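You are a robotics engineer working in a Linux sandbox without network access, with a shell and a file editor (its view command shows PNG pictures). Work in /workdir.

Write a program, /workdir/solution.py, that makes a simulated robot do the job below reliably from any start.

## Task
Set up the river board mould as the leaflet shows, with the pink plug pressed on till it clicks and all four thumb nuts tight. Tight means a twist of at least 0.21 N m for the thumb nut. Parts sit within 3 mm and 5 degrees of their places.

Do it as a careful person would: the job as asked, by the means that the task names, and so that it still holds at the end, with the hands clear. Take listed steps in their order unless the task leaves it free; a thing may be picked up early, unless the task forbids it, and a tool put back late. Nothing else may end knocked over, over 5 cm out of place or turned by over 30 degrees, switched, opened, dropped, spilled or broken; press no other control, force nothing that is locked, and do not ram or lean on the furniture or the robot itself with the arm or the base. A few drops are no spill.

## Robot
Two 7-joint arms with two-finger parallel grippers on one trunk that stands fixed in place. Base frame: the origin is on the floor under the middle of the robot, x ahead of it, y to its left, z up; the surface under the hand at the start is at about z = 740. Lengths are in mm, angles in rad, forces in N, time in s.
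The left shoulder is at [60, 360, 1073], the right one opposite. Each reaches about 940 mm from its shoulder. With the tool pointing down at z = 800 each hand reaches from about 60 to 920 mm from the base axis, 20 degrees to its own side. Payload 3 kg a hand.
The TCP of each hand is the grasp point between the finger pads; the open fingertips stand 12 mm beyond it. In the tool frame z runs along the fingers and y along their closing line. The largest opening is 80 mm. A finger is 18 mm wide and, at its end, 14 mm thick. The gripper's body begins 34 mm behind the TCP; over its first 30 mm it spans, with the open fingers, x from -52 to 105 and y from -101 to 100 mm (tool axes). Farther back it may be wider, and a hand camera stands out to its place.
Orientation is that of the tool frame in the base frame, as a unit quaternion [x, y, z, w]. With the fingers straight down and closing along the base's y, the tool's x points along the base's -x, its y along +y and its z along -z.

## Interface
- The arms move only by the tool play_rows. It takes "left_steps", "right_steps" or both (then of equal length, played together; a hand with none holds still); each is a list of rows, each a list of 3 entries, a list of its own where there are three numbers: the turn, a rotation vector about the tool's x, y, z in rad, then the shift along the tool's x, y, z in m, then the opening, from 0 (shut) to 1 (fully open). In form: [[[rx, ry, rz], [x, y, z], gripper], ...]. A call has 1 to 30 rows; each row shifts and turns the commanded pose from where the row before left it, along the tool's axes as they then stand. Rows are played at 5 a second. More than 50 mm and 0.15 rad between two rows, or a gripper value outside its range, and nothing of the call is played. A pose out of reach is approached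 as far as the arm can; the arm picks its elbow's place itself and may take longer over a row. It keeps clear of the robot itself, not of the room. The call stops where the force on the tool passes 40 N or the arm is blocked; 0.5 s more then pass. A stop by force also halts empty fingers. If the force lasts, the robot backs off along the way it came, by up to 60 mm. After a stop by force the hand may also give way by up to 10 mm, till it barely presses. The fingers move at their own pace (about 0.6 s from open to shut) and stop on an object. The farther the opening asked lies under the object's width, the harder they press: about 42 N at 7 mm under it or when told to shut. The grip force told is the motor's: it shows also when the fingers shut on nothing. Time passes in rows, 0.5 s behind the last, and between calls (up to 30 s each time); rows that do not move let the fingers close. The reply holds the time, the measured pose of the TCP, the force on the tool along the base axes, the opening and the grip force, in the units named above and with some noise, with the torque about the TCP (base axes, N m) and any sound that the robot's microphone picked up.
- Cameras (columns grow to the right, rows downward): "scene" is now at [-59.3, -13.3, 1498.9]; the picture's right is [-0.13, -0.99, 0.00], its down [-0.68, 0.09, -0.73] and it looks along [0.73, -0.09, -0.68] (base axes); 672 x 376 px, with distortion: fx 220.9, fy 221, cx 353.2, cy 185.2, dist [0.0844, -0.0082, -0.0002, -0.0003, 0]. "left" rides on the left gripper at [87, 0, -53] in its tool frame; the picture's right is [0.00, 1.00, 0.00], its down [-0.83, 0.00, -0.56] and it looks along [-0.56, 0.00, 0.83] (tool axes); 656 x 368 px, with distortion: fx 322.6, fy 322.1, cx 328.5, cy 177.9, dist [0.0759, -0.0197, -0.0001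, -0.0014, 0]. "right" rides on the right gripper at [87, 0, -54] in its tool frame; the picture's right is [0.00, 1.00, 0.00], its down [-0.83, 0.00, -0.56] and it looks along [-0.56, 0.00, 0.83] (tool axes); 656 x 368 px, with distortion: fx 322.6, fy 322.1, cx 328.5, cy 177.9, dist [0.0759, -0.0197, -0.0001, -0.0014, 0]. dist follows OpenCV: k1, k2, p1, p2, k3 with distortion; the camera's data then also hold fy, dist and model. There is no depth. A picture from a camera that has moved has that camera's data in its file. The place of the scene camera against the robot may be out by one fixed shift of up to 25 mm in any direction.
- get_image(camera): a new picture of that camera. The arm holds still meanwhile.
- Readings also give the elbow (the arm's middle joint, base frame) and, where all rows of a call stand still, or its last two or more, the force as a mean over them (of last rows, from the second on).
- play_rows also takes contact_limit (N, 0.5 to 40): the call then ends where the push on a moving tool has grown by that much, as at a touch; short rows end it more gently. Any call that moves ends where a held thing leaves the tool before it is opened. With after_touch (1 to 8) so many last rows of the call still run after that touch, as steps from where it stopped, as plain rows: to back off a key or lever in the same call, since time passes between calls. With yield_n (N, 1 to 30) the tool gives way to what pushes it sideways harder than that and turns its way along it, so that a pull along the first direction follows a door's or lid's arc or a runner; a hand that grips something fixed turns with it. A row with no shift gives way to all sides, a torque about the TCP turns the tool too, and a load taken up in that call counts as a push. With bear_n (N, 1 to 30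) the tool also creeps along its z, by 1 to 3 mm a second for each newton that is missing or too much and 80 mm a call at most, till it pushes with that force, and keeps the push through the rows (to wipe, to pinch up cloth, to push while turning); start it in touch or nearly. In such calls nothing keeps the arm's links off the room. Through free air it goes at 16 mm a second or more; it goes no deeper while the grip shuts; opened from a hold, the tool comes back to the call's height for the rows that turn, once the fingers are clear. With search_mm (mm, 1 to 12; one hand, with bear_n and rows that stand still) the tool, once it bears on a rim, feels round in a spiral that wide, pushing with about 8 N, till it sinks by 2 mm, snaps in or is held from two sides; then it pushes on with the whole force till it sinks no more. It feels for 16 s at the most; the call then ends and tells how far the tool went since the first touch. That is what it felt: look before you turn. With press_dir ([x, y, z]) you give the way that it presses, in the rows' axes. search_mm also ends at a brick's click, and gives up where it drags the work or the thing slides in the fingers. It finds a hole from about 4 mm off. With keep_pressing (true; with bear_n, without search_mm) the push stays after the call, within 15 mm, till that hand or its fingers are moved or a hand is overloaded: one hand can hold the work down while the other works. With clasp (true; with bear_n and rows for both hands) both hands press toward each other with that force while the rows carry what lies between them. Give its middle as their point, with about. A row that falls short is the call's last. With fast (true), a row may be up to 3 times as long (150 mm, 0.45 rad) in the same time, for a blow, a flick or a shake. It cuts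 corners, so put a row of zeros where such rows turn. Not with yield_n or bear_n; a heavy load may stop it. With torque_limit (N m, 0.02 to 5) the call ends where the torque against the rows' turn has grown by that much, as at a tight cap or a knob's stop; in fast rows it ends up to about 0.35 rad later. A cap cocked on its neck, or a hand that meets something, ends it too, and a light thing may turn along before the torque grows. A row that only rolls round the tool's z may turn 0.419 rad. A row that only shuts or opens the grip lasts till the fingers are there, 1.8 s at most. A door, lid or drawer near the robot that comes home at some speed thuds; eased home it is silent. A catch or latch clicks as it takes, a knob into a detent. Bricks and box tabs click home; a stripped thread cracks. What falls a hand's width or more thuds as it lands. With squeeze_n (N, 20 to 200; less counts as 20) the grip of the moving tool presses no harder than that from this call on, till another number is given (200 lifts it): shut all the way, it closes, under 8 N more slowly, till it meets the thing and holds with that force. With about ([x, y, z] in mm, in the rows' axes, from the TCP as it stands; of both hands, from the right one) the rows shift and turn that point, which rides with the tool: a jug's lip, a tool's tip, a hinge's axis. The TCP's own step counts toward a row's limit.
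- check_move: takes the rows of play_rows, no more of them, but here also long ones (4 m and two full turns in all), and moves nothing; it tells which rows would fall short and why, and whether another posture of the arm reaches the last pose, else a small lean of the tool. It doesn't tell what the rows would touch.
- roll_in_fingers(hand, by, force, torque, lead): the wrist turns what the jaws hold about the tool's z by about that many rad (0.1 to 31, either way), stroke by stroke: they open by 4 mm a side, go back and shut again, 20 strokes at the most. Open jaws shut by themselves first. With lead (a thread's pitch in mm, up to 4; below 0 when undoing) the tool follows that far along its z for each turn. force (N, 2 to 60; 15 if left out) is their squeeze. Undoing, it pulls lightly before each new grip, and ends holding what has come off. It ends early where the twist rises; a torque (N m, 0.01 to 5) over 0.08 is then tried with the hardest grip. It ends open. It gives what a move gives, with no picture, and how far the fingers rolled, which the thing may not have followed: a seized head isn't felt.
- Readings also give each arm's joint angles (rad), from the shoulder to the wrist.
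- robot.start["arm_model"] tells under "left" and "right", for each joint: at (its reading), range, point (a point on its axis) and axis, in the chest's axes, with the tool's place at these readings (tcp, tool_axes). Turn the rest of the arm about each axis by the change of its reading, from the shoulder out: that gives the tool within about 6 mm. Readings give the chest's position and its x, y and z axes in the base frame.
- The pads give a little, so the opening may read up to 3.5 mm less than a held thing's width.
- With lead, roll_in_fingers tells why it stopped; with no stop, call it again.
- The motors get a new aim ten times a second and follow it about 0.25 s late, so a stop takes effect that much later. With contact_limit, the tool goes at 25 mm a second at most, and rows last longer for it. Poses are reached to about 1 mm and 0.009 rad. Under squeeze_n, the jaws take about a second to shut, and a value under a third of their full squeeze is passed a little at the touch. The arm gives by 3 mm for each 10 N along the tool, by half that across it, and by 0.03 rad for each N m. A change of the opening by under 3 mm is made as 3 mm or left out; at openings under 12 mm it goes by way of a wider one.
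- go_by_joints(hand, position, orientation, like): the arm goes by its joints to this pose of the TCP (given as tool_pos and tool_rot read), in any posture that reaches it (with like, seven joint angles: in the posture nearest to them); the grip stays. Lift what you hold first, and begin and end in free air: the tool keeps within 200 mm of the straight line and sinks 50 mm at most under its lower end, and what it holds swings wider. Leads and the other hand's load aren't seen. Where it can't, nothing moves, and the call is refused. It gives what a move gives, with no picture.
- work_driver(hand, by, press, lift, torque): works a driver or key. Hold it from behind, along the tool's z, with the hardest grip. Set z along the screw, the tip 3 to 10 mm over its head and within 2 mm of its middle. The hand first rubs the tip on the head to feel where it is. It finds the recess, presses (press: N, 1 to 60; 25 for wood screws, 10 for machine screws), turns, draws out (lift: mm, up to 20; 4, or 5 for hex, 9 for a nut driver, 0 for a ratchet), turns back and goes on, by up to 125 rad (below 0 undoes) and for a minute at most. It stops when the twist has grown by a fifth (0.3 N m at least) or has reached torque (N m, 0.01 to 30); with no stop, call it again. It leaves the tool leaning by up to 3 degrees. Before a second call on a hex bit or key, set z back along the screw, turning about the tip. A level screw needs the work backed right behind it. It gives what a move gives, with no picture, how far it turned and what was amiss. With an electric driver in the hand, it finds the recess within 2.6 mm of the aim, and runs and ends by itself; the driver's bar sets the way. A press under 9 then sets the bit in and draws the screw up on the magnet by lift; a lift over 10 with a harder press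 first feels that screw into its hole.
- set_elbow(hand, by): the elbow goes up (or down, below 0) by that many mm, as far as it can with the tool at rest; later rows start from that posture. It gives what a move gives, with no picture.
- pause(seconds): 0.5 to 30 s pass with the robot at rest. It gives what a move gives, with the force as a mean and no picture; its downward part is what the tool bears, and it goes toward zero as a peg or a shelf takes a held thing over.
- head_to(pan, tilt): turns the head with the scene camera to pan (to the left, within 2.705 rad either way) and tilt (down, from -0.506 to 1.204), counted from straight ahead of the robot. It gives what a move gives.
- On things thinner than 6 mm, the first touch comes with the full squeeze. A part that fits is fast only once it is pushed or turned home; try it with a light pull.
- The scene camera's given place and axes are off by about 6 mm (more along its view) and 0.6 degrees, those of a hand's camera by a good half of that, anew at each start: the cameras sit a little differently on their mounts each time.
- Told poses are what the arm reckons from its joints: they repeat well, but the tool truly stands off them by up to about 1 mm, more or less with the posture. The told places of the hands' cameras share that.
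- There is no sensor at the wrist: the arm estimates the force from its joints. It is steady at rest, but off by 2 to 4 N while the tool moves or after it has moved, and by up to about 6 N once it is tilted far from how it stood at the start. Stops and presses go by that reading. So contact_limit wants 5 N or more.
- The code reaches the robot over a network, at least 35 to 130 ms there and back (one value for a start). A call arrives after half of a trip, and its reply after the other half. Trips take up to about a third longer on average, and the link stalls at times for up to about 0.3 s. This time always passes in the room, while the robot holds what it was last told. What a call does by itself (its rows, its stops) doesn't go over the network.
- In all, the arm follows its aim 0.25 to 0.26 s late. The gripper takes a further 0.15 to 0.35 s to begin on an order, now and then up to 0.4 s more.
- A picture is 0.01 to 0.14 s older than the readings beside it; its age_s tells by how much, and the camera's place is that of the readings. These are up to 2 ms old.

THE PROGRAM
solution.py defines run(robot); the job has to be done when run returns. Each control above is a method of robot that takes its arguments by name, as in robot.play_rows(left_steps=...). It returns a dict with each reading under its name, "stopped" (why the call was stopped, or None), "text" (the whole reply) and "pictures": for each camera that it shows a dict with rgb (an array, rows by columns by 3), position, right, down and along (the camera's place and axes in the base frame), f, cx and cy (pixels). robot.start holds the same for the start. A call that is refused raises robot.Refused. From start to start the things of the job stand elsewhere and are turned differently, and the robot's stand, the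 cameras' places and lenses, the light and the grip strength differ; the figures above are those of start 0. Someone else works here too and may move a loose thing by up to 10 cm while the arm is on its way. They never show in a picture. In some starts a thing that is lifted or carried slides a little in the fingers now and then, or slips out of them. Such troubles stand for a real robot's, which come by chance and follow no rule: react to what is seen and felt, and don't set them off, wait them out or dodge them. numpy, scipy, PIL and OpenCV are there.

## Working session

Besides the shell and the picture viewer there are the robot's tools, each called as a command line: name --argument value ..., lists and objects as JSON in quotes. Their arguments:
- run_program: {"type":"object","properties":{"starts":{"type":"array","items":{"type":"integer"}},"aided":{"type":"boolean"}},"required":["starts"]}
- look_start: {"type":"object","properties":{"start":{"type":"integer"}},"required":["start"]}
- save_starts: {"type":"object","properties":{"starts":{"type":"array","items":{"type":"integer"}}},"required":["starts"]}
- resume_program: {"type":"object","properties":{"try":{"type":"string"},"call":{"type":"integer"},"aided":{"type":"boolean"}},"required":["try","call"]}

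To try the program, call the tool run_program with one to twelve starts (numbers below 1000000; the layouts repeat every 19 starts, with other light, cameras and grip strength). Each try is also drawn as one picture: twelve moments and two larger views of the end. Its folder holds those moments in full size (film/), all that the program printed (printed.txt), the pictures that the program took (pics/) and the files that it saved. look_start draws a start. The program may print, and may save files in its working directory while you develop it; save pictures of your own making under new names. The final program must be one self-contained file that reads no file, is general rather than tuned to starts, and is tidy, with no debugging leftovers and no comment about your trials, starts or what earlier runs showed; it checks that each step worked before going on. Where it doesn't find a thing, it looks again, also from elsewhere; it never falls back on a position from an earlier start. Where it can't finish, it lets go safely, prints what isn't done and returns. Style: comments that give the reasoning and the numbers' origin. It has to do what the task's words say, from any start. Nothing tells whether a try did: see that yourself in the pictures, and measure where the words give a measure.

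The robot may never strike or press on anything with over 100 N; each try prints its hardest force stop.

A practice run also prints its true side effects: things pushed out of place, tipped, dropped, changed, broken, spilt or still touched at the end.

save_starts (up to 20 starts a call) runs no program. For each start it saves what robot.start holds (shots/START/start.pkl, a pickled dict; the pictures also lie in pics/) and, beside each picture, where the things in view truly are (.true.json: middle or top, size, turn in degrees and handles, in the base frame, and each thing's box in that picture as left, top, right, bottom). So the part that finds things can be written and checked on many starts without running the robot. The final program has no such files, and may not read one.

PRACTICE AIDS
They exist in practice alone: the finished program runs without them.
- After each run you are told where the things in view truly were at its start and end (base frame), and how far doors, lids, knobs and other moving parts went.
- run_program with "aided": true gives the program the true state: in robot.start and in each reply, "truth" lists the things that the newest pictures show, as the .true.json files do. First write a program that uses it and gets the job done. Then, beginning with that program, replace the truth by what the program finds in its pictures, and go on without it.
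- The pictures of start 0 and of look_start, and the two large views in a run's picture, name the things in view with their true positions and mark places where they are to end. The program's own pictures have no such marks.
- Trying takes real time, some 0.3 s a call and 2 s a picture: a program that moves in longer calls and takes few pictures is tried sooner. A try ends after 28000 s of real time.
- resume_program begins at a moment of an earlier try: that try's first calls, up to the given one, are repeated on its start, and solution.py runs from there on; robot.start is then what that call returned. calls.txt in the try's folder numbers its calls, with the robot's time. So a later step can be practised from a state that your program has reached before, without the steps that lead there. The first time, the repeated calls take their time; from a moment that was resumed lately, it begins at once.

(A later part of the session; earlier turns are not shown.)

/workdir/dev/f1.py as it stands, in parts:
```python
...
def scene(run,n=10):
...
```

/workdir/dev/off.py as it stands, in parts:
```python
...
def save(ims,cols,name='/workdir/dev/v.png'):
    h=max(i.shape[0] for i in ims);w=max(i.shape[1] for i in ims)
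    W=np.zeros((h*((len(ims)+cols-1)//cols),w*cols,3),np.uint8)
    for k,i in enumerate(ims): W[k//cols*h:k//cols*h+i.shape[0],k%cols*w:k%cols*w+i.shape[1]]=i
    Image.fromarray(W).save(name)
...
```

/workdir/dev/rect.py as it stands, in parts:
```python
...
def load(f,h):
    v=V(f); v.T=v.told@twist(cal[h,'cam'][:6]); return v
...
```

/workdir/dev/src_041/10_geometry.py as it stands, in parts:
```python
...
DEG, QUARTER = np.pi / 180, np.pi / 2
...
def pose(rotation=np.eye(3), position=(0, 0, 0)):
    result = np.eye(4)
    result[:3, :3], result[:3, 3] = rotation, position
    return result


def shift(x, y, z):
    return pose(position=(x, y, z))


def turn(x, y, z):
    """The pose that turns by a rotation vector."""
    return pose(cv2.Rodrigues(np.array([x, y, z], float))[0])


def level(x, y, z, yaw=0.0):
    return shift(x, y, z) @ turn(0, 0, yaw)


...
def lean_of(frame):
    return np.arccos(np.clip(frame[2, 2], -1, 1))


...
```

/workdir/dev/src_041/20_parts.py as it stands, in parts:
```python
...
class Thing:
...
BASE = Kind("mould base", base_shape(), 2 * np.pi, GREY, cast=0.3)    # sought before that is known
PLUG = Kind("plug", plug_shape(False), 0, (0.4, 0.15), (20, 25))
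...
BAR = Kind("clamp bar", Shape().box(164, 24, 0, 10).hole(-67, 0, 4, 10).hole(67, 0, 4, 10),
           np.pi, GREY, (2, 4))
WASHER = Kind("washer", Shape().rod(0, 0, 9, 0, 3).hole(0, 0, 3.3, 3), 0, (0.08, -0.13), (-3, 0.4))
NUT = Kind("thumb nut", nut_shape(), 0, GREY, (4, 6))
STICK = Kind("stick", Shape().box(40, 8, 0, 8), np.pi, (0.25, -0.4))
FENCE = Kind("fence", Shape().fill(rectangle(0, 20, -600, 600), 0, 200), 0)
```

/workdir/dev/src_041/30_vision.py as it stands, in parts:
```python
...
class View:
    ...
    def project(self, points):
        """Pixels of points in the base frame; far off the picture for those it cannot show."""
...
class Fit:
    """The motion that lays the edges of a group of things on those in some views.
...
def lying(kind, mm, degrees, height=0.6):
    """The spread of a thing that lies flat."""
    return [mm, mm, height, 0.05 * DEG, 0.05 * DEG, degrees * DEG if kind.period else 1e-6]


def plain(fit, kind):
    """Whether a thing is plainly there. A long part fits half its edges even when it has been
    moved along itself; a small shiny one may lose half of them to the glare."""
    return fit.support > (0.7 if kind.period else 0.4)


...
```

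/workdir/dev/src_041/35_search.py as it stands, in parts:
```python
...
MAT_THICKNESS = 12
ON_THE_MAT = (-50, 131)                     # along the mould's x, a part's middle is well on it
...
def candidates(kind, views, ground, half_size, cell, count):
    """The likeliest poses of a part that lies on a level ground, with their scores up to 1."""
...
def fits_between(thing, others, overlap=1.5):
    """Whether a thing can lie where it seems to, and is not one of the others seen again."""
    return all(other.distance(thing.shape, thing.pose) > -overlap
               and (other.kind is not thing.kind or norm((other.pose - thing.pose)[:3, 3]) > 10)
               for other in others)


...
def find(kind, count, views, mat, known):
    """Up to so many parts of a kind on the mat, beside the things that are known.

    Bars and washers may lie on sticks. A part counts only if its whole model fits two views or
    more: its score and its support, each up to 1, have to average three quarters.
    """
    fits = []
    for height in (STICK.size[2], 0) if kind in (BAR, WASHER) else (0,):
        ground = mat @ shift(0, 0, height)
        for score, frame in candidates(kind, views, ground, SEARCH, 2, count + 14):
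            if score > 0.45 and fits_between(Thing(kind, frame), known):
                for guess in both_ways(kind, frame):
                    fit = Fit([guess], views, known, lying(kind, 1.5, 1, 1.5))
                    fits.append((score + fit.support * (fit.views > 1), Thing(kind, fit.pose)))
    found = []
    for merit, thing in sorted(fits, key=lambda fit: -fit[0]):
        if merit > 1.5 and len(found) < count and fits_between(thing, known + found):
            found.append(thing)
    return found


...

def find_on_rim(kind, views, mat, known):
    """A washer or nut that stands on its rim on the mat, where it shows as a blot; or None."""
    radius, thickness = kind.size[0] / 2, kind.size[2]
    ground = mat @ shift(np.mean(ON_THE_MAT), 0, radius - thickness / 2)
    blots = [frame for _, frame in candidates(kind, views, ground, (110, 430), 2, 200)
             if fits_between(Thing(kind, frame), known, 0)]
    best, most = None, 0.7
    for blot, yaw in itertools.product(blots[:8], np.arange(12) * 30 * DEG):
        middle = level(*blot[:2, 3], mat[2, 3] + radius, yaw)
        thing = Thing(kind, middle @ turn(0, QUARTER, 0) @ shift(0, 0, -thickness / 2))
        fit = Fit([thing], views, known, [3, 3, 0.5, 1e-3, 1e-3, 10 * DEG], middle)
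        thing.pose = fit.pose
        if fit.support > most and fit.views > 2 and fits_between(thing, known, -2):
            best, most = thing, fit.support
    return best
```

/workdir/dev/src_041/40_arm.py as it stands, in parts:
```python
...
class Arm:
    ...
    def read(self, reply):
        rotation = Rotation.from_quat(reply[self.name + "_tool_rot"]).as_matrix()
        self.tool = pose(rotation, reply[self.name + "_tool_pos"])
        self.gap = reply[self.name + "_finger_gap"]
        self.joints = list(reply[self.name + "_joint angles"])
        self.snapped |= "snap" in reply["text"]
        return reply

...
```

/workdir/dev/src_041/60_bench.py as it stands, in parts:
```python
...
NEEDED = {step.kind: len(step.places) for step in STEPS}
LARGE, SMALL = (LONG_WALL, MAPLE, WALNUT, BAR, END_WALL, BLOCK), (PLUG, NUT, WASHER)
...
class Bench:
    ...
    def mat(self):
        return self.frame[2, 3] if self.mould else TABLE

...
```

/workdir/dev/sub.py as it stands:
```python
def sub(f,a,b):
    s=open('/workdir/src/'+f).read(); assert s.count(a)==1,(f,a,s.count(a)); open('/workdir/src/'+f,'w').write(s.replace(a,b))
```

View /workdir/runs/041_start67/film.png

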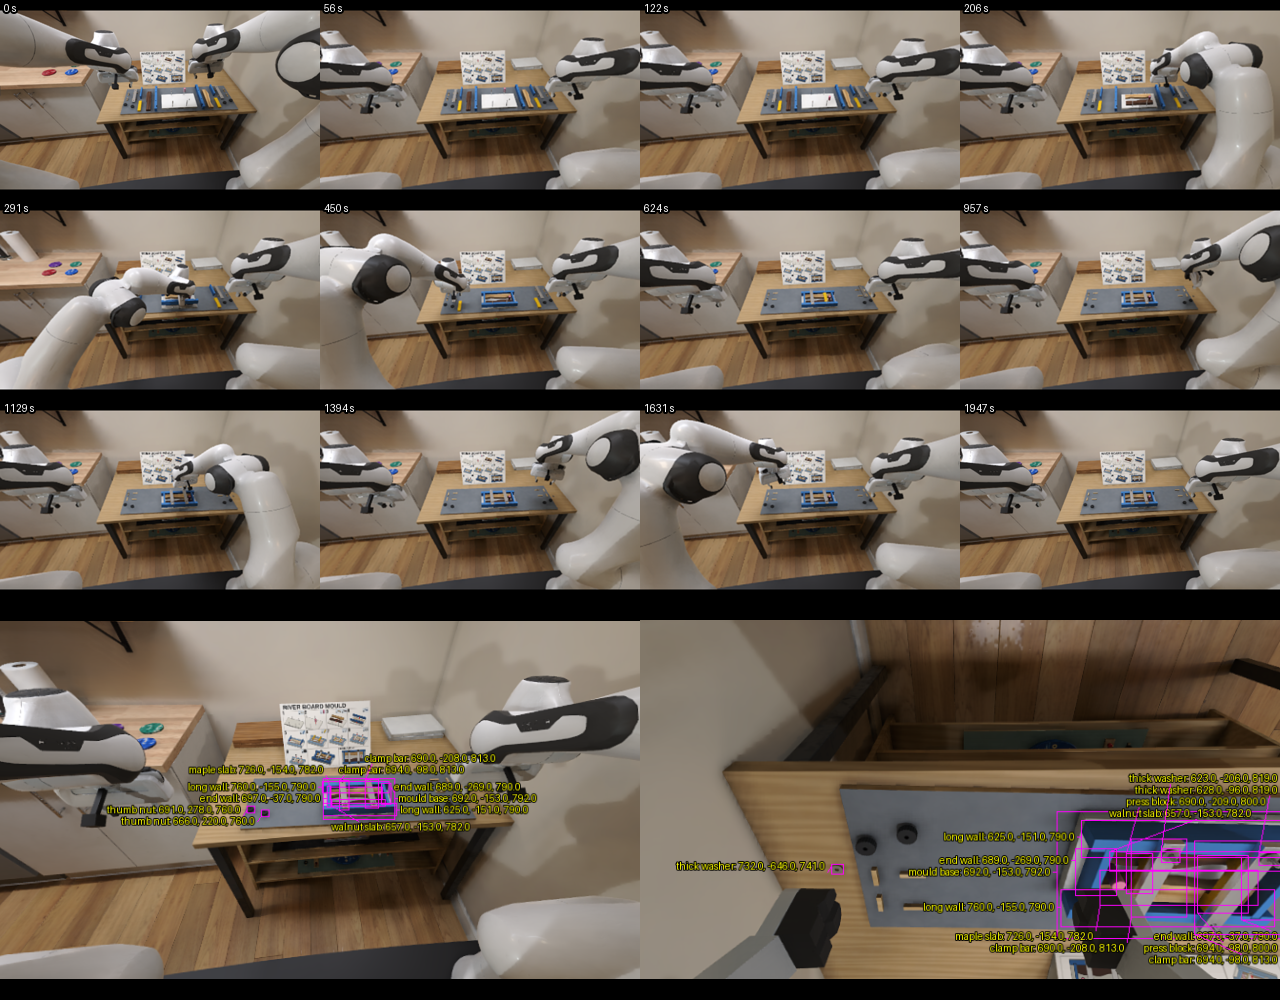

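```bash
cd /workdir; sed -n '746,830p' runs/041_start67/log.txt | sed 's/  */ /g; s/J \[[^]]*\]//' | cut -c1-175 | grep -v "genexpr"; cat dev/h3.py; cat dev/h13.py
```

```text
# ==== washer [ 118. -426.] -> [ 67. -55.] right [0. 0. 9.] [13.15 -0. 0. ] 1239.67
483 play {right: 13} t 1056.9 [ 796.6 -583.9 886.5] F [0.2 0.9 0.5]  gap 28.3 0.1 
484 image right
 fit 156 approach washer 1 sup 0.54 [-0.8 -5.62 0.01 0. -0. 0. ] 0.0s
485 play {right: 5} t 1058.6 [ 795.2 -589.2 796.1] F [ 1.4 -0.3 0. ]  gap 28.3 0.2 
486 image right
 fit 157 approach washer 1 sup 0.54 [ 0.26 -0.1 0. 0. 0. 0. ] 0.0s
487 play {right: 9, contact_limit: 10} t 1061.0 [ 795.7 -589.6 767.7] F [0.4 0. 0. ]  gap 28.3 0.1 
488 play {right: 3} t 1067.0 [ 796.7 -586.5 767.7] F [2.5 5.5 0.9]  gap 13.5 34.6 
489 play {right: 11} t 1069.7 [ 795.1 -589.9 886.4] F [0.7 1.5 0.6]  gap 2.6 34.8 
490 image right
# held [ 0.2 -0. 0.18 -0. 0.18 -0. ] sup 0.28 0.28
491 play {right: 21} t 1074.7 [ 712. -170.7 886.2] F [ 2.4 -0.7 1.5]  gap 2.6 35.3 
492 image right
# held [ 0.22 -0.01 0.2 -0. 0.18 -0. ] sup 0.28 0.28
 fit 162 find_mould mould base 13 sup 0.95 [ 0.3 1.01 0.34 -0.01 0. -0.09] 0.6s
493 play {right: 7} t 1077.3 [ 758.3 -210. 851.1] F [2. 1.6 1.4]  gap 2.6 34.7 
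494 image right
# held [ 0.24 -0.01 0.23 -0. 0.18 -0. ] sup 0.46 0.44
 fit 165 find_mould mould base 13 sup 0.95 [ 0.08 0.04 0.33 0.01 -0. 0.03] 1.1s
495 play {right: 3} t 1079.6 [ 759.8 -209.8 848. ] F [4.9 1.6 4.2]  gap 2.6 34.8 
496 play {right: 3} t 1080.8 [ 760. -209.8 847.6] F [10.7 2.6 8.5]  gap 2.6 35.0 
497 play {right: 3} t 1081.9 [ 759.1 -209.6 847.6] F [12.6 2.3 11.1]  gap 2.6 35.3 
498 play {right: 3} t 1083.1 [ 758.3 -209.6 847.1] F [14.4 2.9 14.8]  gap 2.6 35.0 
499 play {right: 3} t 1084.2 [ 758.6 -209.5 846.6] F [15.9 4.9 17.6]  gap 2.6 35.3 
500 play {right: 10, contact_limit: 8} t 1085.8 [ 759.4 -209.3 845.3] F [3.6 1.7 2.5]  gap 2.6 35.6 stopped in row 5 (right hand): TOUCH 
501 play {right: 26} t 1091.5 [ 760.2 -209.1 845.3] F [ 2.4 1. 10.2]  gap 2.6 35.3 
# wiggle at 93.3 moved [0.8 0.2 0. ]
# lowered False rise 9.9 [ 2.47 0.69 14.01 -0.1 -0.3 -0.12]
502 play {right: 7} t 1093.5 [ 713.7 -168.1 884.2] F [1.9 0.5 0.2]  gap 2.6 35.0 
503 image right
# held [ 0.25 -0.02 0.24 -0. 0.18 -0. ] sup 0.21 0.37
 fit 168 find_mould mould base 13 sup 0.95 [-0.31 -0.06 0.2 0. -0. -0.1 ] 0.5s
504 play {right: 7} t 1096.1 [ 759. -210. 849.3] F [ 1.1 0.8 -0.4]  gap 2.6 35.2 
505 image right
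# held [ 0.25 -0.02 0.25 -0. 0.18 -0. ] sup 0.28 0.36
 fit 171 find_mould mould base 13 sup 0.94 [ 0.11 -0.02 0.27 0.01 -0. 0.06] 0.6s
506 play {right: 3} t 1098.0 [ 759.3 -209.8 845.2] F [1.3 0.6 3.1]  gap 2.6 35.3 
507 play {right: 3} t 1099.2 [ 759.2 -209.7 845.3] F [5.6 0.5 2.9]  gap 2.6 34.9 
508 play {right: 3} t 1100.3 [ 758.8 -209.3 845.8] F [8.4 0. 3.3]  gap 2.6 35.1 
509 play {right: 3} t 1101.5 [ 758.6 -209.3 846.1] F [9.3 1.7 5.6]  gap 2.6 34.2 
510 play {right: 3} t 1102.6 [ 758.4 -209.4 846.3] F [11.8 2.9 6.6]  gap 2.6 35.1 
511 play {right: 10, contact_limit: 8} t 1104.1 [ 758.8 -209.6 846.1] F [ 1.4 -0.5 1.1]  gap 2.6 34.8 stopped in row 5 (right hand): TOUCH 
512 play {right: 26} t 1109.8 [ 759.3 -209.4 845.3] F [0.3 0.4 8.2]  gap 2.6 35.4 
# wiggle at 94.1 moved [ 0.5 0.2 -0.8]
# lowered False rise 9.9 [ 1.75 0.45 13.99 0.01 -0.28 0.5 ]
513 play {right: 7} t 1111.8 [ 712.6 -169. 884.4] F [0.9 0.4 0.2]  gap 2.6 35.2 
514 image right
# held [ 0.26 -0.02 0.26 -0. 0.18 -0. ] sup 0.21 0.00
 fit 174 find_mould mould base 13 sup 0.94 [-0.12 0.02 0.22 -0. -0. 0.04] 0.6s
515 play {right: 7} t 1114.5 [ 758.2 -209.4 849.1] F [ 1.2 2. -0.8]  gap 2.6 35.4 
516 image right
# held [ 0.27 -0.02 0.27 -0. 0.18 -0. ] sup 0.28 0.53
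 fit 177 find_mould mould base 13 sup 0.93 [ 0.08 0.03 0.17 0.01 -0. 0.05] 0.7s
517 play {right: 3} t 1116.4 [ 758.8 -209.3 845.4] F [4.2 2.4 2.4]  gap 2.6 35.2 
518 play {right: 3} t 1117.6 [ 758.7 -209.4 845.5] F [7.6 3.6 2.8]  gap 2.6 35.1 
519 play {right: 3} t 1119.0 [ 758.4 -209.6 845.9] F [9.6 5.2 3.9]  gap 2.6 35.0 
520 play {right: 3} t 1120.1 [ 758.6 -209.5 845.8] F [12. 5.6 5.9]  gap 2.6 35.0 
521 play {right: 3} t 1121.2 [ 758.3 -209.8 845.9] F [13. 5. 6.8]  gap 2.6 34.9 
522 play {right: 10, contact_limit: 8} t 1122.8 [ 758.9 -209.6 845.3] F [2.2 2.3 0.7]  gap 2.6 35.2 stopped in row 5 (right hand): TOUCH 
523 play {right: 26} t 1128.6 [ 759.6 -209.8 845.2] F [0.6 0.9 9.1]  gap 2.6 34.8 
# wiggle at 93.3 moved [ 0.7 -0.2 -0.1]
# lowered False rise 9.9 [ 2.08 0. 13.87 0.41 -0.7 -0.04]
# TROUBLE fit_part the washer would not go in
524 play {right: 3} t 1131.0 [ 759.3 -209.9 845.2] F [0.8 1.3 0. ]  gap 9.1 0.1 
525 play {right: 6} t 1132.7 [ 758.2 -210.1 881.4] F [ 1.1 0.2 -0.5]  gap 9.1 0.0 
526 play {right: 10} t 1135.3 [ 640.3 -454.1 968.6] F [ 1.9 0.3 -0.1]  gap 79.8 0.1 
527 play {right: 3} t 1136.4 [ 641.2 -453.8 972.8] F [1.2 0.7 0.5]  gap 79.8 0.0 
528 image right
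529 play {right: 15} t 1140.0 [ 662.7 -543.7 972.6] F [0.9 0.8 0.4]  gap 79.8 0.0 
530 image right
__name__='x'; exec(open('/workdir/dev/f1.py').read())
run=sys.argv[1]; s,R,arms,V=scene(run); idx={r['id']:i for i,r in enumerate(R['views'])}
save([np.clip(V[idx[int(i)]]().image,0,255).astype(np.uint8) for i in sys.argv[3:]],int(sys.argv[2]))
# crops round base-frame points in a run's pictures, straight from the files
exec(open('/workdir/dev/off.py').read())
run=sys.argv[1]; ims=[]; fs=[f for f in sorted(glob.glob('/workdir/runs/%s/pics/*t.json'%run))]
for P in sys.argv[4:]:
    n=0
    for f in fs[int(sys.argv[2]):]:
        p=json.load(open(f)); p['rgb']=np.array(Image.open(f[:-4]+'png').convert('RGB')); v=View(None,p); c=v.project(np.array(eval(P),float))
        if v.contains(c,32) and n<int(sys.argv[3]):
            x,y=c.astype(int); im=cv2.resize(p['rgb'][y-32:y+32,x-32:x+32],None,fx=3,fy=3,interpolation=cv2.INTER_CUBIC); cv2.putText(im,f.split('/')[-1][:5],(2,14),0,.5,(255,255,0)); ims.append(im); n+=1
save(ims,int(sys.argv[3]))
```

```bash
cd /workdir; ls runs/041_start67/pics | head -4; ls runs/041_start67/pics/*.png | wc -l; grep -n "image" runs/041_start67/log.txt | awk -F: '{print $2}' | awk '{n++; print n": "$1" "$3}' | sed -n '95,175p' | tr '\n' ' '; cat dev/f1.py; cat dev/off.py; sed -n '581,612p;680,712p' runs/041_start67/log.txt | grep -E "approach|gap (1[0-9]|0)\.|TROUBLE"| sed 's/  */ /g' | cut -c1-150
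```

```text
000_left.json
000_left.png
000_right.json
000_right.png
254
95: 356 right 96: 358 right 97: 361 right 98: 363 right 99: 365 right 100: 368 left 101: 370 left 102: 372 left 103: 375 right 104: 377 right 105: 379 right 106: 381 right 107: 387 left 108: 389 left 109: 391 left 110: 394 right 111: 396 right 112: 398 right 113: 402 left 114: 404 left 115: 406 left 116: 409 left 117: 411 left 118: 415 left 119: 417 left 120: 419 left 121: 431 right 122: 433 right 123: 435 right 124: 437 right 125: 440 left 126: 442 left 127: 444 left 128: 447 right 129: 449 right 130: 455 right 131: 457 right 132: 459 right 133: 463 left 134: 465 left 135: 467 left 136: 470 right 137: 472 right 138: 474 right 139: 477 left 140: 479 left 141: 481 left 142: 484 right 143: 486 right 144: 490 right 145: 492 right 146: 494 right 147: 503 right 148: 505 right 149: 514 right 150: 516 right 151: 528 right 152: 530 right 153: 532 right 154: 535 left 155: 537 left 156: 539 left 157: 542 right 158: 544 right 159: 546 right 160: 550 left 161: 552 left 162: 554 left 163: 558 right 164: 560 right 165: 566 right 166: 568 right 167: 570 right 168: 574 left 169: 576 left 170: 578 left 171: 581 right 172: 583 right 173: 585 right 174: 589 left 175: 591 left exec(open('/workdir/dev/off.py').read())
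def scene(run,n=10):
    d='/workdir/runs/%03d_start%s'%(int(run.split('_')[0]),run.split('_')[1]); s=int(run.split('_')[1])
    R=pickle.load(open(d+'/rec.pkl','rb')); arms=mkarms(s); views=[]
    fs=[f for f in sorted(glob.glob(d+'/pics/*t.png')) if '/000_' not in f]
    assert len(fs)==len(R['views'])
    ids={v['id']:v['arm'] for v in R['views']}
    for f in R['fits']:
        for i,m,_ in f['views']: arms[ids[i]].mount=m
    for f,r in list(zip(fs,R['views'])):
        a=arms[r['arm']]; a.tool=r['tool']; a.gap=r['gap']
        views.append(lambda a=a,r=r,f=f:(setattr(a,'tool',r['tool']),setattr(a,'gap',r['gap']),View(a,dict(r['meta'],rgb=np.array(Image.open(f).convert('RGB')))))[2])
    return s,R,arms,views
if __name__=='__main__':
  ims=[]
  for run in sys.argv[1:]:
    s,R,arms,V=scene(run); views=[v() for v in V[-10:]]
    base=Thing(BASE,truebase(s)); base.pose=Fit([base],views,[],lying(BASE,2,1)).pose; known=[base]
    for k in LARGE+SMALL: known+=find(k,NEEDED[k],views,base.pose,known)
    for k in LARGE+SMALL:
        for _ in range(NEEDED[k]-sum(t.kind is k for t in known)):
            t0=time.time(); t=find_fallen(k,views,base.pose,known)
            print(run,k.name,t and D6(inverse(base.pose)@t.pose),t and round(Fit([t],views,known,lying(k,.3,.3)).support,2),'%.0fs'%(time.time()-t0),flush=True)
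            if not t: break
            known.append(t)
            v=min(views,key=lambda v:norm(v.project(t.pose[:3,3])-v.centre)); im=draw(v,known,2,[t]); c=np.clip((v.project(t.pose[:3,3])*2).astype(int),130,[1312-130,736-130])
            ims.append(im[c[1]-130:c[1]+130,c[0]-130:c[0]+130])
  save(ims,5)
# offline harness
import glob,json,pickle,time,sys
from PIL import Image
for f in sorted(glob.glob("/workdir/src/*.py")): exec(compile(open(f).read(),f,'exec'))
np.set_printoptions(precision=2,suppress=True,linewidth=200)
KIT=[(BASE,0,0,0,0),(PLUG,130,-70,0,0),(MAPLE,20,-249.3,0,0),(WALNUT,20,248.7,0,0)]
for s in(-1,1):
    KIT+=[(LONG_WALL,45,186*s,0,np.pi*(s>0)),(END_WALL,115,315*s,0,0),(BLOCK,-35,315*s,0,0),(BAR,90,370*s,8,0),(WASHER,55,428*s,8,0),(WASHER,120,428*s,8,0),(NUT,-38,372*s,0,0),(NUT,-15,431*s,0,0)]
def mkarms(s):
    class R: start=pickle.load(open(f'/workdir/shots/{s%19}/start.pkl','rb'))
    return {h:Arm(R,h) for h in('left','right')}
def truebase(s):
    t=[t for t in json.load(open(f'/workdir/shots/{s%19}/pics/000_scene.true.json'))['things']+json.load(open(f'/workdir/shots/{s%19}/pics/000_right.true.json'))['things'] if t['name']=='mould base'][0]
    return level(*t['centre'][:2],752,(t['yaw']+90)*DEG)
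def loadrun(d,s):
    arms=mkarms(s); views=[]
    for f in sorted(glob.glob(d+'/pics/*.json')):
        h=f[:-5].split('_')[-1]
        if h=='scene' or '/000_' in f: continue
        p=json.load(open(f)); p['rgb']=np.array(Image.open(f[:-4]+'png').convert('RGB'))
        a=arms[h]; a.tool=pose(Rotation.from_matrix(np.array([p['right'],p['down'],p['along']]).T).as_matrix(),p['position'])@inverse(MOUNT)
        views.append(View(a,p))
    return arms,views
def draw(v,things,sc=1.5,only=None):
    im=cv2.resize(np.clip(v.image,0,255).astype(np.uint8),None,fx=sc,fy=sc,interpolation=cv2.INTER_CUBIC)
    for t in (only or things):
        p=Profiles(v,t,things,3)
        if not p.count: continue
        p.nearest(1)
        for q,f in zip((v.project(p.points)+.5)*sc-.5,p.found): cv2.circle(im,tuple(np.rint(q*8).astype(int)),6,(0,255,0) if f else (255,0,0),-1,cv2.LINE_AA,3)
    return im
def save(ims,cols,name='/workdir/dev/v.png'):
    h=max(i.shape[0] for i in ims);w=max(i.shape[1] for i in ims)
    W=np.zeros((h*((len(ims)+cols-1)//cols),w*cols,3),np.uint8)
    for k,i in enumerate(ims): W[k//cols*h:k//cols*h+i.shape[0],k%cols*w:k%cols*w+i.shape[1]]=i
    Image.fromarray(W).save(name)
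D6=lambda T:to_twist(T)/[1,1,1,DEG,DEG,DEG]
 fit 140 approach washer 1 sup 0.51 [ 7.36 -2.91 0.11 0. -0. 0. ] 0.0s
 fit 141 approach washer 1 sup 0.16 [-0.89 4.46 -0.35 -0. -0. -0. ] 0.0s
# TROUBLE take the washer is not where it was
 fit 142 approach washer 1 sup 0.33 [ 0.21 4.43 -0.02 -0. 0. -0. ] 0.1s
# TROUBLE take the washer is not where it was
 fit 153 approach washer 1 sup 0.38 [ 1.16 -2.8 0.03 0. 0. 0. ] 0.0s
# TROUBLE take the washer is not where it was
 fit 154 approach washer 1 sup 0.49 [ 1.63 0.45 -0. -0. 0. -0. ] 0.0s
 fit 155 approach washer 1 sup 0.54 [ 1.15 2.88 -0.36 -0. 0. 0. ] 0.0s
451 play {right: 3} t 946.1 [ 728.7 -628.2 770.9] F [1. 0.5 0. ] J [-0.4 1. 0. ] gap 0.0 27.4 
# TROUBLE take the fingers missed the washer
```

```bash
cd /workdir; cat > dev/h14.py <<'E'
# crops round a base-frame point in views given by call numbers: RUN cols "x,y,z:call,call" ...
__name__='x'; exec(open('/workdir/dev/f1.py').read())
run=sys.argv[1]; s,R,arms,V=scene(run); idx={r['id']:i for i,r in enumerate(R['views'])}; ims=[]
for a in sys.argv[3:]:
    P,calls=a.split(':')
    for c in calls.split(','):
        v=V[idx[int(c)]](); p=np.array(eval(P),float) if P else v.tool[:3,3]+[0,0,-8]; x,y=np.clip(v.project(p).astype(int),45,v.size-45)
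        im=cv2.resize(np.clip(v.image,0,255).astype(np.uint8)[y-45:y+45,x-45:x+45],None,fx=2.6,fy=2.6,interpolation=cv2.INTER_CUBIC); cv2.putText(im,c,(2,14),0,.5,(255,255,0)); ims.append(im)
save(ims,int(sys.argv[2]))
E
python3 - <<'E'
import pickle
R=pickle.load(open('/workdir/runs/041_start67/rec.pkl','rb')); print([v['id'] for v in R['views']][88:150])
E
python3 dev/h14.py 41_67 5 "734,-580,760:356,358,379,361,363" "732,-646,741:361,431,433,447,449" "797,-586,760:361,363,365,484,486" ":490,492,494,503,505"
```

```text
[338, 340, 342, 350, 352, 354, 356, 358, 361, 363, 365, 368, 370, 372, 375, 377, 379, 381, 387, 389, 391, 394, 396, 398, 402, 404, 406, 409, 411, 415, 417, 419, 431, 433, 435, 437, 440, 442, 444, 447, 449, 455, 457, 459, 463, 465, 467, 470, 472, 474, 477, 479, 481, 484, 486, 490, 492, 494, 503, 505, 514, 516]
```

View /workdir/dev/v.png

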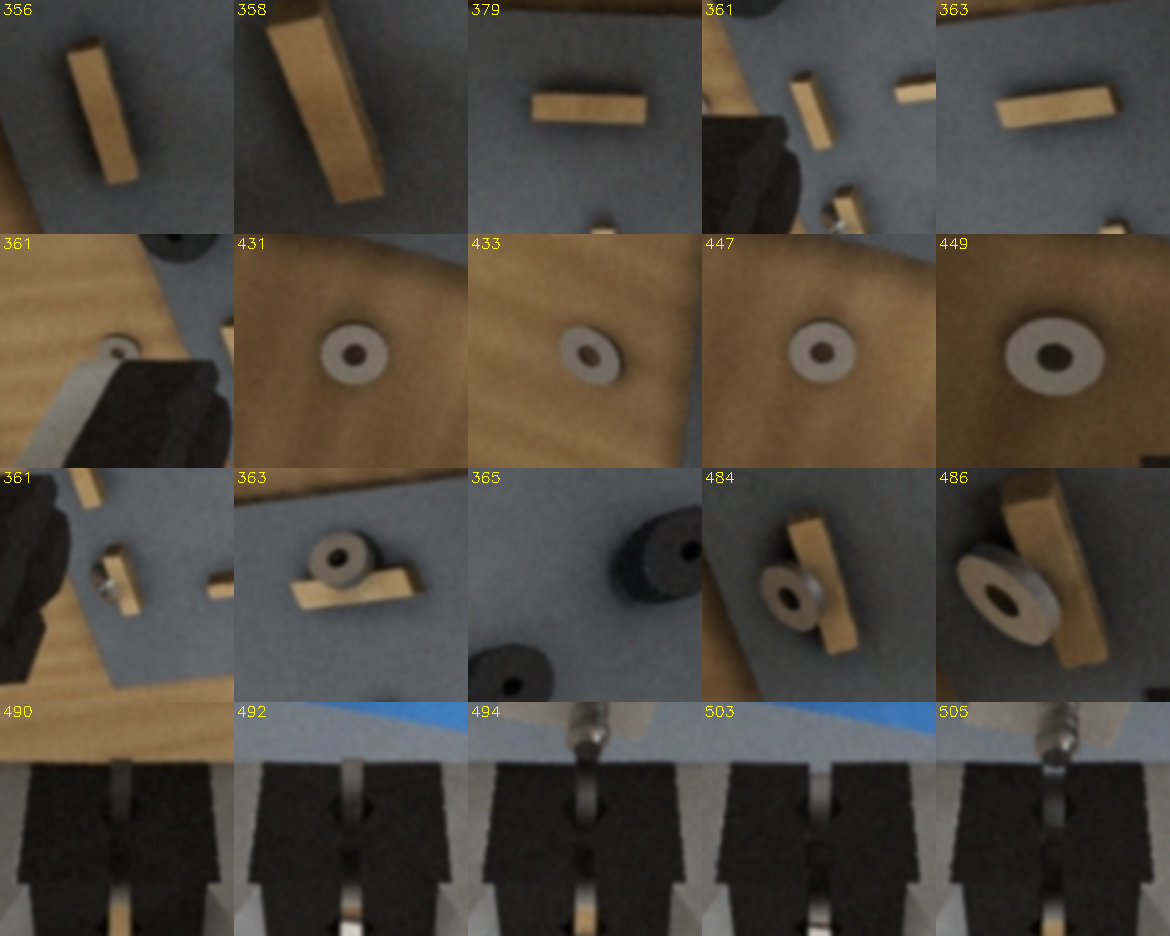

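```bash
cd /workdir; python3 - <<'E'
import glob,re,collections,numpy as np
sup=collections.defaultdict(list)
for f in sorted(glob.glob('runs/0[234]*/log.txt')):
    n=int(f[5:8])
    if n<26: continue
    L=open(f).read().split('\n'); cur=''
    for i,l in enumerate(L):
        if l.startswith('# ===='): cur=re.sub(r' +',' ',l[7:l.find(']')+1]); k=0; pos=None
        if 'left the tool' in l:
            m=re.search(r't (\S+) \[([^]]*)\].*row (\d+)',l); nxt=next((x for x in L[i:] if x.startswith('#    ')),'')
            ph=L[i+1].split()[2] if L[i+1].startswith('# TR') else ''
            name=cur[:4]; print(f[5:16],cur,ph,'z',m[2].split()[2],'row',m[3],'of',re.search(r': (\d+)',l)[1],'->',*re.findall(name+r'\[[^]]*\]',nxt) if name not in('wash','thum') else re.findall(name+r'\[[^]]*\]',nxt)[-1:])
        m=re.match(r'  fit \d+ approach (.*) 1 sup (\S+)',l)
        if m and m[1] in('washer','thumb nut','plug'): sup[m[1]].append((float(m[2]),f[5:16],i))
for k,v in sup.items():
    v.sort(); print(k,len(v),np.percentile([x[0] for x in v],[5,10,25,50]),[(a,b[:3]+b[-2:]) for a,b,c in v if a<.75])
E
```

```text
027_start36 maple slab [ 20. -250.] take z 860.9 row 8 of 11 -> mapl[19,-250,0,0]
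027_start36 clamp bar [ 93. 370.] take z 861.5 row 8 of 11 -> clam[91,366,8,-3] clam[88,-370,8,0]
027_start36 washer [123. 428.] fit_part z 886.4 row 13 of 22 -> wash[29,205,0,0]
031_start40 clamp bar [ 91. 370.] take z 865.8 row 8 of 11 -> clam[90,386,8,24]
031_start40 washer [ 56. 429.] fit_part z 884.2 row 7 of 19 -> wash[27,344,1,0]
031_start40 thumb nut [ -38. -373.] fit_part z 886.6 row 11 of 18 -> thum[-10,-192,0,0]
031_start40  take z 885.6 row 10 of 11 -> [-11,432,0,0] [57,-429,0,0] [122,-429,0,0] [59,428,0,0] [124,428,0,0] [210,0,0,0] [0,545,0,90] [0,-545,0,-90]
031_start43 press block [-35. 315.] take z 844.2 row 7 of 11 -> pres[-34,-315,1,0] pres[-41,318,0,13]
034_start50 press block [-35. 315.] fit_part z 886.4 row 10 of 16 -> pres[-35,-315,0,0] pres[-36,161,0,0]
035_start56 press block [ -35. -316.] fit_part z 886.5 row 9 of 16 -> pres[-35,-178,0,0]
035_start56 thumb nut [-36. 373.] take z 803.5 row 5 of 11 -> thum[-38,373,1,0]
035_start58 end wall [ 115. -316.] fit_part z 888.4 row 9 of 14 -> end [115,315,0,0] end [51,-179,0,-1]
035_start58 press block [-33. 314.] take z 813.7 row 6 of 11 -> pres[-38,312,0,4]
035_start58 clamp bar [ 91. 369.] take z 852.1 row 8 of 11 -> clam[90,359,8,166]
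035_start61 long wall [ 44. 187.] take z 839.4 row 6 of 10 -> long[43,187,0,179]
035_start61 end wall [ 117. -314.] take z 883.1 row 8 of 10 -> end [96,-312,1,-1]
035_start62 end wall [ 115. -315.] take z 823. row 5 of 10 -> end [114,-315,1,-1] end [115,315,0,0]
035_start63 walnut slab [ 21. 249.] take z 866. row 8 of 11 -> waln[24,250,0,3]
035_start63 end wall [116. 314.] take z 817.4 row 4 of 11 -> end [115,315,1,-1]
035_start63 washer [ 56. -429.] fit_part z 886.8 row 13 of 20 -> wash[55,428,9,0]
039_start63  set_down z 887.5 row 12 of 23 ->
040_start63 washer [ 56. 428.] take z 888.7 row 10 of 11 -> wash[55,427,9,0]
041_start67 clamp bar [ 91. -372.] take z 884.7 row 11 of 11 -> clam[109,-411,0,178]
041_start72 maple slab [ 20. -249.] take z 887.1 row 11 of 11 -> mapl[21,-249,0,0]
041_start72 clamp bar [ 91. -370.] take z 833.1 row 7 of 11 -> clam[89,370,8,0] clam[86,-370,7,4]
041_start74 end wall [116. 315.] fit_part z 888.8 row 7 of 15 -> end [115,-315,0,0] end [70,239,0,0]
041_start74 end wall [ 116. -315.] take z 847.6 row 7 of 10 -> end [109,-315,0,1]
041_start74 thumb nut [ -38. -373.] fit_part z 886.3 row 11 of 18 -> thum[-7,-183,0,0]
plug 82 [0.9305 0.94   0.96   0.975 ] []
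washer 378 [0.95 0.96 0.97 1.  ] [(0.16, '04167'), (0.33, '04167'), (0.38, '04167'), (0.49, '04167'), (0.51, '04167'), (0.54, '04167'), (0.54, '04167'), (0.54, '04167'), (0.54, '04167'), (0.55, '04167'), (0.58, '04167'), (0.66, '04167')]
thumb nut 420 [0.79 0.81 0.86 0.91] [(0.0, '03142'), (0.0, '03560'), (0.0, '04171'), (0.01, '03038'), (0.01, '04173'), (0.69, '03142'), (0.7, '03142'), (0.73, '02736'), (0.73, '03142'), (0.73, '03142'), (0.73, '03564')]
```

```bash
cd /workdir; sed -n 1,60p dev/log.py | cut -c1-220; python3 - <<'E'
import glob,re,collections,numpy as np,pickle
sup=collections.defaultdict(list)
for f in sorted(glob.glob('runs/0[34]*/log.txt')):
    for i,l in enumerate(open(f)):
        m=re.match(r'  fit \d+ (\S+) (.*) 1 sup (\S+)',l)
        if m and m[2] in('washer','thumb nut','plug') and m[1]!='approach': sup[m[1],m[2]].append((float(m[3]),f[5:16],i))
for k,v in sup.items():
    v.sort(); print(k,len(v),np.percentile([x[0] for x in v],[0,5,10,25,50]).round(2))
E
```

```text
# ---- development logging
import pickle, re, time, sys
LOG=open('log.txt','w'); REC={'views':[],'fits':[]}; STATE={'n':0}
np.set_printoptions(precision=2,suppress=True,linewidth=220)
D6=lambda T:to_twist(T)/[1,1,1,DEG,DEG,DEG]
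def note(*a):
    print('#',*[D6(x) if isinstance(x,np.ndarray) and x.shape==(4,4) else (round(x,2) if isinstance(x,float) else x) for x in a],file=LOG,flush=True)
class Logged:
    def __init__(s,r): s.r=r; s.start=r.start; s.Refused=r.Refused
    def __getattr__(s,name):
        f=getattr(s.r,name)
        def call(**k):
            STATE['n']+=1
            try: r=f(**k)
            except Exception as e:
                print(STATE['n'],name,'REFUSED',e,file=LOG,flush=True); raise
            STATE['last']=r
            if name=='roll_in_fingers' and not STATE.get('keys'): STATE['keys']=1; print('KEYS',list(r),file=LOG)
            if name=='get_image':
                print(STATE['n'],'image',k['camera'],file=LOG,flush=True); return r
            h='left' if 'left_steps' in k or k.get('hand')=='left' else 'right' if 'right_steps' in k or k.get('hand')=='right' else STATE.get('h','right')
            STATE['h']=h
            o={a:(len(b) if a.endswith('steps') else np.round(b,2).tolist() if isinstance(b,(list,float)) else b) for a,b in k.items()}
            extra=[l for l in r['text'].split('\n') if not re.match(r'(t|left_.*?|right_.*?|chest .*?|head .*?|truth):|.* joints allow|stopped in row',l) and l.strip()]
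            print(STATE['n'],name[:4],str(o).replace("'",'').replace('_steps',''),'t',r.get('t'),np.array(r[h+'_tool_pos']),'F',np.array(r[h+'_force']),'J',np.round(r[h+'_joint angles'][:3],1),'REACH' if 'out of reach' i
            return r
        return call
_vi=View.__init__
def _view(s,arm,p):
    _vi(s,arm,p); s.id=STATE['n']
    if not arm: return
    REC['views'].append(dict(id=s.id,arm=arm.name,tool=s.tool,gap=arm.gap,meta={k:v for k,v in p.items() if k!='rgb'},truth=STATE['last'].get('truth')))
View.__init__=_view
_fi=Fit.__init__
def _fit(s,group,views,others,spread,frame=None):
    t=time.time(); _fi(s,group,views,others,spread,frame)
    STATE.setdefault('sups',[]).append(s.support)
    if STATE.get('quiet'): return
    pk=lambda L:[(x.kind.name,x.pose) for x in L]
    REC['fits'].append(dict(group=pk(group),others=pk([o for o in others if o not in group]),views=[(v.id,v.arm.mount,v.nudge) for v in views],spread=spread,frame=frame,motion=s.motion,by=sys._getframe(1).f_code.co_name)
    k=np.array([1,1,1,DEG,DEG,DEG])
    print('  fit',len(REC['fits'])-1,sys._getframe(1).f_code.co_name,group[0].kind.name,len(group),'sup %.2f'%s.support,s.twist/k,'%.1fs'%(time.time()-t),file=LOG,flush=True)
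Fit.__init__=_fit
def dump(): pickle.dump(REC,open('rec.pkl','wb'))
def wrapm(cls,name,before=None,after=None,quiet=False):
    f=getattr(cls,name)
    def g(s,*a,**k):
        if before: before(s,*a,**k)
        q=STATE.get('quiet'); STATE['quiet']=q or quiet; t=time.time()
        try: r=f(s,*a,**k)
        except Trouble as e:
            if not getattr(e,'told',0): note('TROUBLE',name,e); e.told=1
            raise
        finally: STATE['quiet']=q
        STATE['dt']=time.time()-t
        if after: after(s,r,*a,**k)
        return r
    setattr(cls,name,g)
('<genexpr>', 'plug') 240 [0.67 0.78 0.81 0.94 1.  ]
('<genexpr>', 'washer') 1056 [0.   0.81 0.87 0.92 0.97]
('<genexpr>', 'thumb nut') 1014 [0.11 0.68 0.79 0.84 0.88]
('inspect', 'plug') 39 [0.78 0.8  0.81 0.84 0.88]
('inspect', 'washer') 156 [0. 0. 0. 0. 0.]
('inspect', 'thumb nut') 156 [0.87 0.89 0.9  0.92 0.95]
```

```bash
cd /workdir; cat > dev/h15.py <<'E'
# states after each survey_again of a run: yields (tag, views, mould, loose, fixed)
__name__='x'; exec(open('/workdir/dev/f1.py').read()); import re
K={k.name:k for k in [BASE,STICK,FENCE,*NEEDED]}
def surveys(d):
    run='%d_%s'%(int(d[:3]),d.split('start')[1]); L=open('/workdir/runs/%s/log.txt'%d).read().split('\n')
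    if not any(l.startswith('# TROUBLE') for l in L): return
    s,R,arms,V=scene(run); idx={r['id']:i for i,r in enumerate(R['views'])}; ids=None
    g=next((l for l in L if l.startswith('# gains')),None)
    if g:
        for n,x in zip(('right','left'),re.findall(r'\[(.*?)\]',g)): arms[n].gain=np.array(x.split(),np.float32)
    for i,l in enumerate(L):
        if l.startswith('# TROUBLE'): ids=[]
        elif ids is not None and re.match(r'\d+ image (left|right)',l): ids.append(int(l.split()[0]))
        elif l.startswith('# stock') and ids:
            m=next((m for m in (re.match(r'  fit (\d+) approach',x) for x in L[i:]) if m),None)
            if not m: return
            f=R['fits'][int(m[1])]; T=[Thing(K[n],p) for n,p in f['others']+f['group']]; base=T[0]
            fixed=[t for t in T if t.kind in(STICK,FENCE)]; mould=[t for t in T if t not in fixed and abs((inverse(base.pose)@t.pose)[0,3])<75 and abs((inverse(base.pose)@t.pose)[1,3])<125]
            yield '%s@%d'%(run,ids[0]),[V[idx[k]]() for k in ids],mould,[t for t in T if t not in fixed+mould],fixed; ids=None
if len(sys.argv)>1 and sys.argv[1]=='sup':
    out=collections.defaultdict(list)
    for d in sorted(glob.glob('/workdir/runs/03[45]*')+glob.glob('/workdir/runs/041*')+glob.glob('/workdir/runs/031*')):
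        for tag,views,mould,loose,fixed in surveys(d.split('/')[-1]):
            for t in loose:
                if t.kind in SMALL:
                    f=Fit([t],views[:6],mould+loose+fixed,lying(t.kind,1.5,1)); out[t.kind.name,'67' in tag.split('@')[0]].append((round(f.support,2),tag,np.rint((inverse(mould[0].pose)@t.pose)[:3,3]).astype(int).tolist()))
    for k,v in out.items():
        v.sort(); print(k,len(v),np.percentile([x[0] for x in v],[0,5,10,25,50]).round(2),v[:14 if k==('washer',True) else 5])
E
timeout 550 python3 dev/h15.py sup
```

```text
('thumb nut', False) 148 [0.88 0.91 0.92 0.94 0.97] [(np.float64(0.88), '31_42@450', [32, -392, 0]), (np.float64(0.88), '34_51@348', [-39, -371, 0]), (np.float64(0.89), '31_42@471', [32, -392, 0]), (np.float64(0.89), '41_74@423', [-14, 431, 0]), (np.float64(0.9), '35_58@245', [-39, -372, 0])]
('washer', False) 118 [0.83 0.9  0.92 0.95 0.97] [(np.float64(0.83), '41_74@154', [121, 427, 9]), (np.float64(0.85), '34_46@211', [122, 429, 8]), (np.float64(0.87), '35_61@194', [121, 429, 8]), (np.float64(0.88), '31_43@204', [119, 428, 9]), (np.float64(0.89), '31_40@271', [120, -429, 8])]
('thumb nut', True) 40 [0.9  0.93 0.93 0.96 0.98] [(np.float64(0.9), '41_67@377', [-15, -431, 1]), (np.float64(0.92), '41_67@377', [-38, -373, 1]), (np.float64(0.93), '41_67@361', [-15, -432, 0]), (np.float64(0.93), '41_67@433', [-38, -373, 0]), (np.float64(0.93), '41_67@433', [-14, -432, 1])]
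('washer', True) 26 [0.   0.41 0.52 0.62 0.84] [(0.0, '41_67@658', [52, -490, -1]), (np.float64(0.38), '41_67@361', [62, -428, 9]), (np.float64(0.49), '41_67@301', [55, -424, 8]), (np.float64(0.56), '41_67@455', [118, -426, 8]), (np.float64(0.57), '41_67@301', [120, -432, 8]), (np.float64(0.58), '41_67@361', [120, -431, 8]), (np.float64(0.59), '41_67@377', [119, -431, 8]), (np.float64(0.71), '41_67@433', [120, -429, 8]), (np.float64(0.75), '41_67@377', [46, -476, 11]), (np.float64(0.77), '41_67@692', [94, -54, 8]), (np.float64(0.79), '41_67@528', [52, -490, -2]), (np.float64(0.8), '41_67@692', [52, -490, -1]), (np.float64(0.83), '41_67@616', [53, -490, -2]), (np.float64(0.85), '41_67@616', [93, -54, 9])]
```

```bash
cd /workdir; cat > /tmp/e.py <<'E'
exec(open('/workdir/dev/sub.py').read())
sub('src/30_vision.py','''    """Whether a thing is plainly there. A long part fits half its edges even when it has been
    moved along itself; a small shiny one may lose half of them to the glare."""
    return fit.support > (0.7 if kind.period else 0.4)''','''    """Whether a thing is plainly there. Half of a model's edges may fit by chance; but the rounded
    plug and the knurled nut show fewer of theirs than the other parts do."""
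    return fit.support > (0.55 if kind in (PLUG, NUT) else 0.7)''')
sub('src/35_search.py','''    Bars and washers may lie on sticks. A part counts only if its whole model fits two views or
    more: its score and its support, each up to 1, have to average three quarters.
    """
    fits = []
    for height in (STICK.size[2], 0) if kind in (BAR, WASHER) else (0,):
''','''    Bars and washers may lie on sticks, and a round part may have rolled off the mat. A part counts
    only if its whole model fits two views or more: its score and its support, each up to 1, have
    to average three quarters.
    """
    fits = []
    heights = [0] + [STICK.size[2]] * (kind in (BAR, WASHER)) + [-MAT_THICKNESS] * (not kind.period)
    for height in heights:
''')
sub('src/35_search.py','''                    fits.append((score + fit.support * (fit.views > 1), Thing(kind, fit.pose)))
''','''                    if fit.views > 1 and plain(fit, kind):
                        fits.append((score + fit.support, Thing(kind, fit.pose)))
''')
s=open('src/35_search.py').read(); s=s[:s.index('def find_on_rim')]+'''def find_on_edge(kind, views, mat, known):
    """A washer or nut that stands on its rim on the mat, where it shows as a blot; or None.

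    A washer may also lean on its stick, which it can do at 26 to 63 degrees.
    """
    radius, thickness = kind.size[0] / 2, kind.size[2]
    best, most = None, 0.7
    for lean in np.array((90, 52, 35) if kind is WASHER else (90,)) * DEG:
        height = radius * np.sin(lean) + thickness / 2 * np.cos(lean)
        ground = mat @ shift(np.mean(ON_THE_MAT), 0, height - thickness / 2)
        blots = [frame for _, frame in candidates(kind, views, ground, (110, 460), 2, 200)
                 if fits_between(Thing(kind, frame), known, 6 * np.cos(lean))]
        for blot, yaw in itertools.product(blots[:8], np.arange(12) * 30 * DEG):
            middle = level(*blot[:2, 3], mat[2, 3] + height, yaw)
            thing = Thing(kind, middle @ turn(0, lean, 0) @ shift(0, 0, -thickness / 2))
            spread = [3, 3, 0.5, 1e-3, 1e-3 + 0.1 * np.cos(lean), 10 * DEG]
            fit = Fit([thing], views, known, spread, middle)
            thing.pose = fit.pose
            free = fits_between(thing, known, -2)
            if (fit.support > most and fit.views > 2 and fits_between(thing, known)
                    and free == (lean > 80 * DEG)):
                best, most = thing, fit.support
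    return best
'''
open('src/35_search.py','w').write(s)
sub('src/60_bench.py','find_on_rim(kind','find_on_edge(kind')
E
python3 /tmp/e.py; grep -h "left the tool" runs/0[34]*/log.txt | grep -o "gap [0-9.]*" | sort | uniq -c
cat > dev/h16.py <<'E'
exec(open('/workdir/dev/h15.py').read().split("if len(sys.argv)")[0])
for tag,views,mould,loose,fixed in surveys('041_start67'):
    if tag.split('@')[1] not in sys.argv[1:]: continue
    fr=mould[0].pose; sh=lambda t:(np.rint((inverse(fr)@t.pose)[:3,3]),round(lean_of(t.pose)/DEG),t.pose[:2,2],round(Fit([t],views,known,lying(t.kind,.3,.3,.3)).support,2))
    loose=[t for t in loose if t.kind is not WASHER or t.pose[1,3]>0]; known=mould+loose+fixed
    t0=time.time(); F=find(WASHER,2,views[:6],fr,mould+loose); print(tag,len(views),'find',[sh(t) for t in F],time.time()-t0); known+=F
    for n in {6,len(views)}:
        t0=time.time(); t=find_on_edge(WASHER,views[:n],fr,known); print('  edge',n,t and sh(t),time.time()-t0,flush=True)
E
timeout 570 python3 dev/h16.py 301 361 377 433 455
```

```text
     23 gap 0.0
      1 gap 1.1
      1 gap 26.2
41_67@301 12 find [(array([  53., -489.,   -2.]), 0, array([0., 0.]), np.float64(0.78))] 1.9268512725830078Traceback (most recent call last):
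  File "/tmp/e.py", line 2, in <module>
    sub('src/30_vision.py','''    """Whether a thing is plainly there. A long part fits half its edges even when it has been
    ~~~^^^^^^^^^^^^^^^^^^^^^^^^^^^^^^^^^^^^^^^^^^^^^^^^^^^^^^^^^^^^^^^^^^^^^^^^^^^^^^^^^^^^^^^^^^^^^^^^^^^^^^^^^^^^^^^^^^^^^
        moved along itself; a small shiny one may lose half of them to the glare."""
        ^^^^^^^^^^^^^^^^^^^^^^^^^^^^^^^^^^^^^^^^^^^^^^^^^^^^^^^^^^^^^^^^^^^^^^^^^^^^
        return fit.support > (0.7 if kind.period else 0.4)''','''    """Whether a thing is plainly there. Half of a model's edges may fit by chance; but the rounded
        ^^^^^^^^^^^^^^^^^^^^^^^^^^^^^^^^^^^^^^^^^^^^^^^^^^^^^^^^^^^^^^^^^^^^^^^^^^^^^^^^^^^^^^^^^^^^^^^^^^^^^^^^^^^^^^^^^^^^^^^^^^^^^^^^^^^^^^^^^^^^^^^^^^^^^^^^^^^^
        plug and the knurled nut show fewer of theirs than the other parts do."""
        ^^^^^^^^^^^^^^^^^^^^^^^^^^^^^^^^^^^^^^^^^^^^^^^^^^^^^^^^^^^^^^^^^^^^^^^^^
        return fit.support > (0.55 if kind in (PLUG, NUT) else 0.7)''')
        ^^^^^^^^^^^^^^^^^^^^^^^^^^^^^^^^^^^^^^^^^^^^^^^^^^^^^^^^^^^^^^^
  File "<string>", line 2, in sub
FileNotFoundError: [Errno 2] No such file or directory: '/workdir/src/src/30_vision.py'
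Traceback (most recent call last):
  File "/workdir/dev/h16.py", line 8, in <module>
    t0=time.time(); t=find_on_edge(WASHER,views[:n],fr,known); print('  edge',n,t and sh(t),time.time()-t0,flush=True)
                      ^^^^^^^^^^^^
NameError: name 'find_on_edge' is not defined. Did you mean: 'find_on_rim'?
```

```bash
cd /workdir; sed -i "s/^sub('src\//sub('/" /tmp/e.py; python3 /tmp/e.py; timeout 570 python3 dev/h16.py 301 361 377 433 455
```

```text
41_67@301 12 find [(array([  57., -490.,  -13.]), 0, array([ 0., -0.]), np.float64(1.0)), (array([  53., -489.,   -2.]), 0, array([0., 0.]), np.float64(0.78))] 3.97021484375
  edge 12 None 42.16485261917114
  edge 6 None 22.03745460510254
41_67@361 6 find [] 2.264195442199707
  edge 6 None 10.341223239898682
41_67@377 12 find [] 2.4779019355773926
  edge 12 (array([ 120., -435.,    6.]), 45, array([-0.03, -0.71]), np.float64(0.94)) 33.75285816192627
  edge 6 (array([ 120., -435.,    6.]), 45, array([-0.03, -0.71]), np.float64(0.94)) 19.69077777862549
41_67@433 6 find [] 2.477410316467285
  edge 6 None 18.89792823791504
41_67@455 12 find [] 2.308344602584839
  edge 12 (array([ 120., -436.,    6.]), 34, array([ 0.02, -0.56]), np.float64(0.84)) 33.216373682022095
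  edge 6 None 11.379423379898071
```

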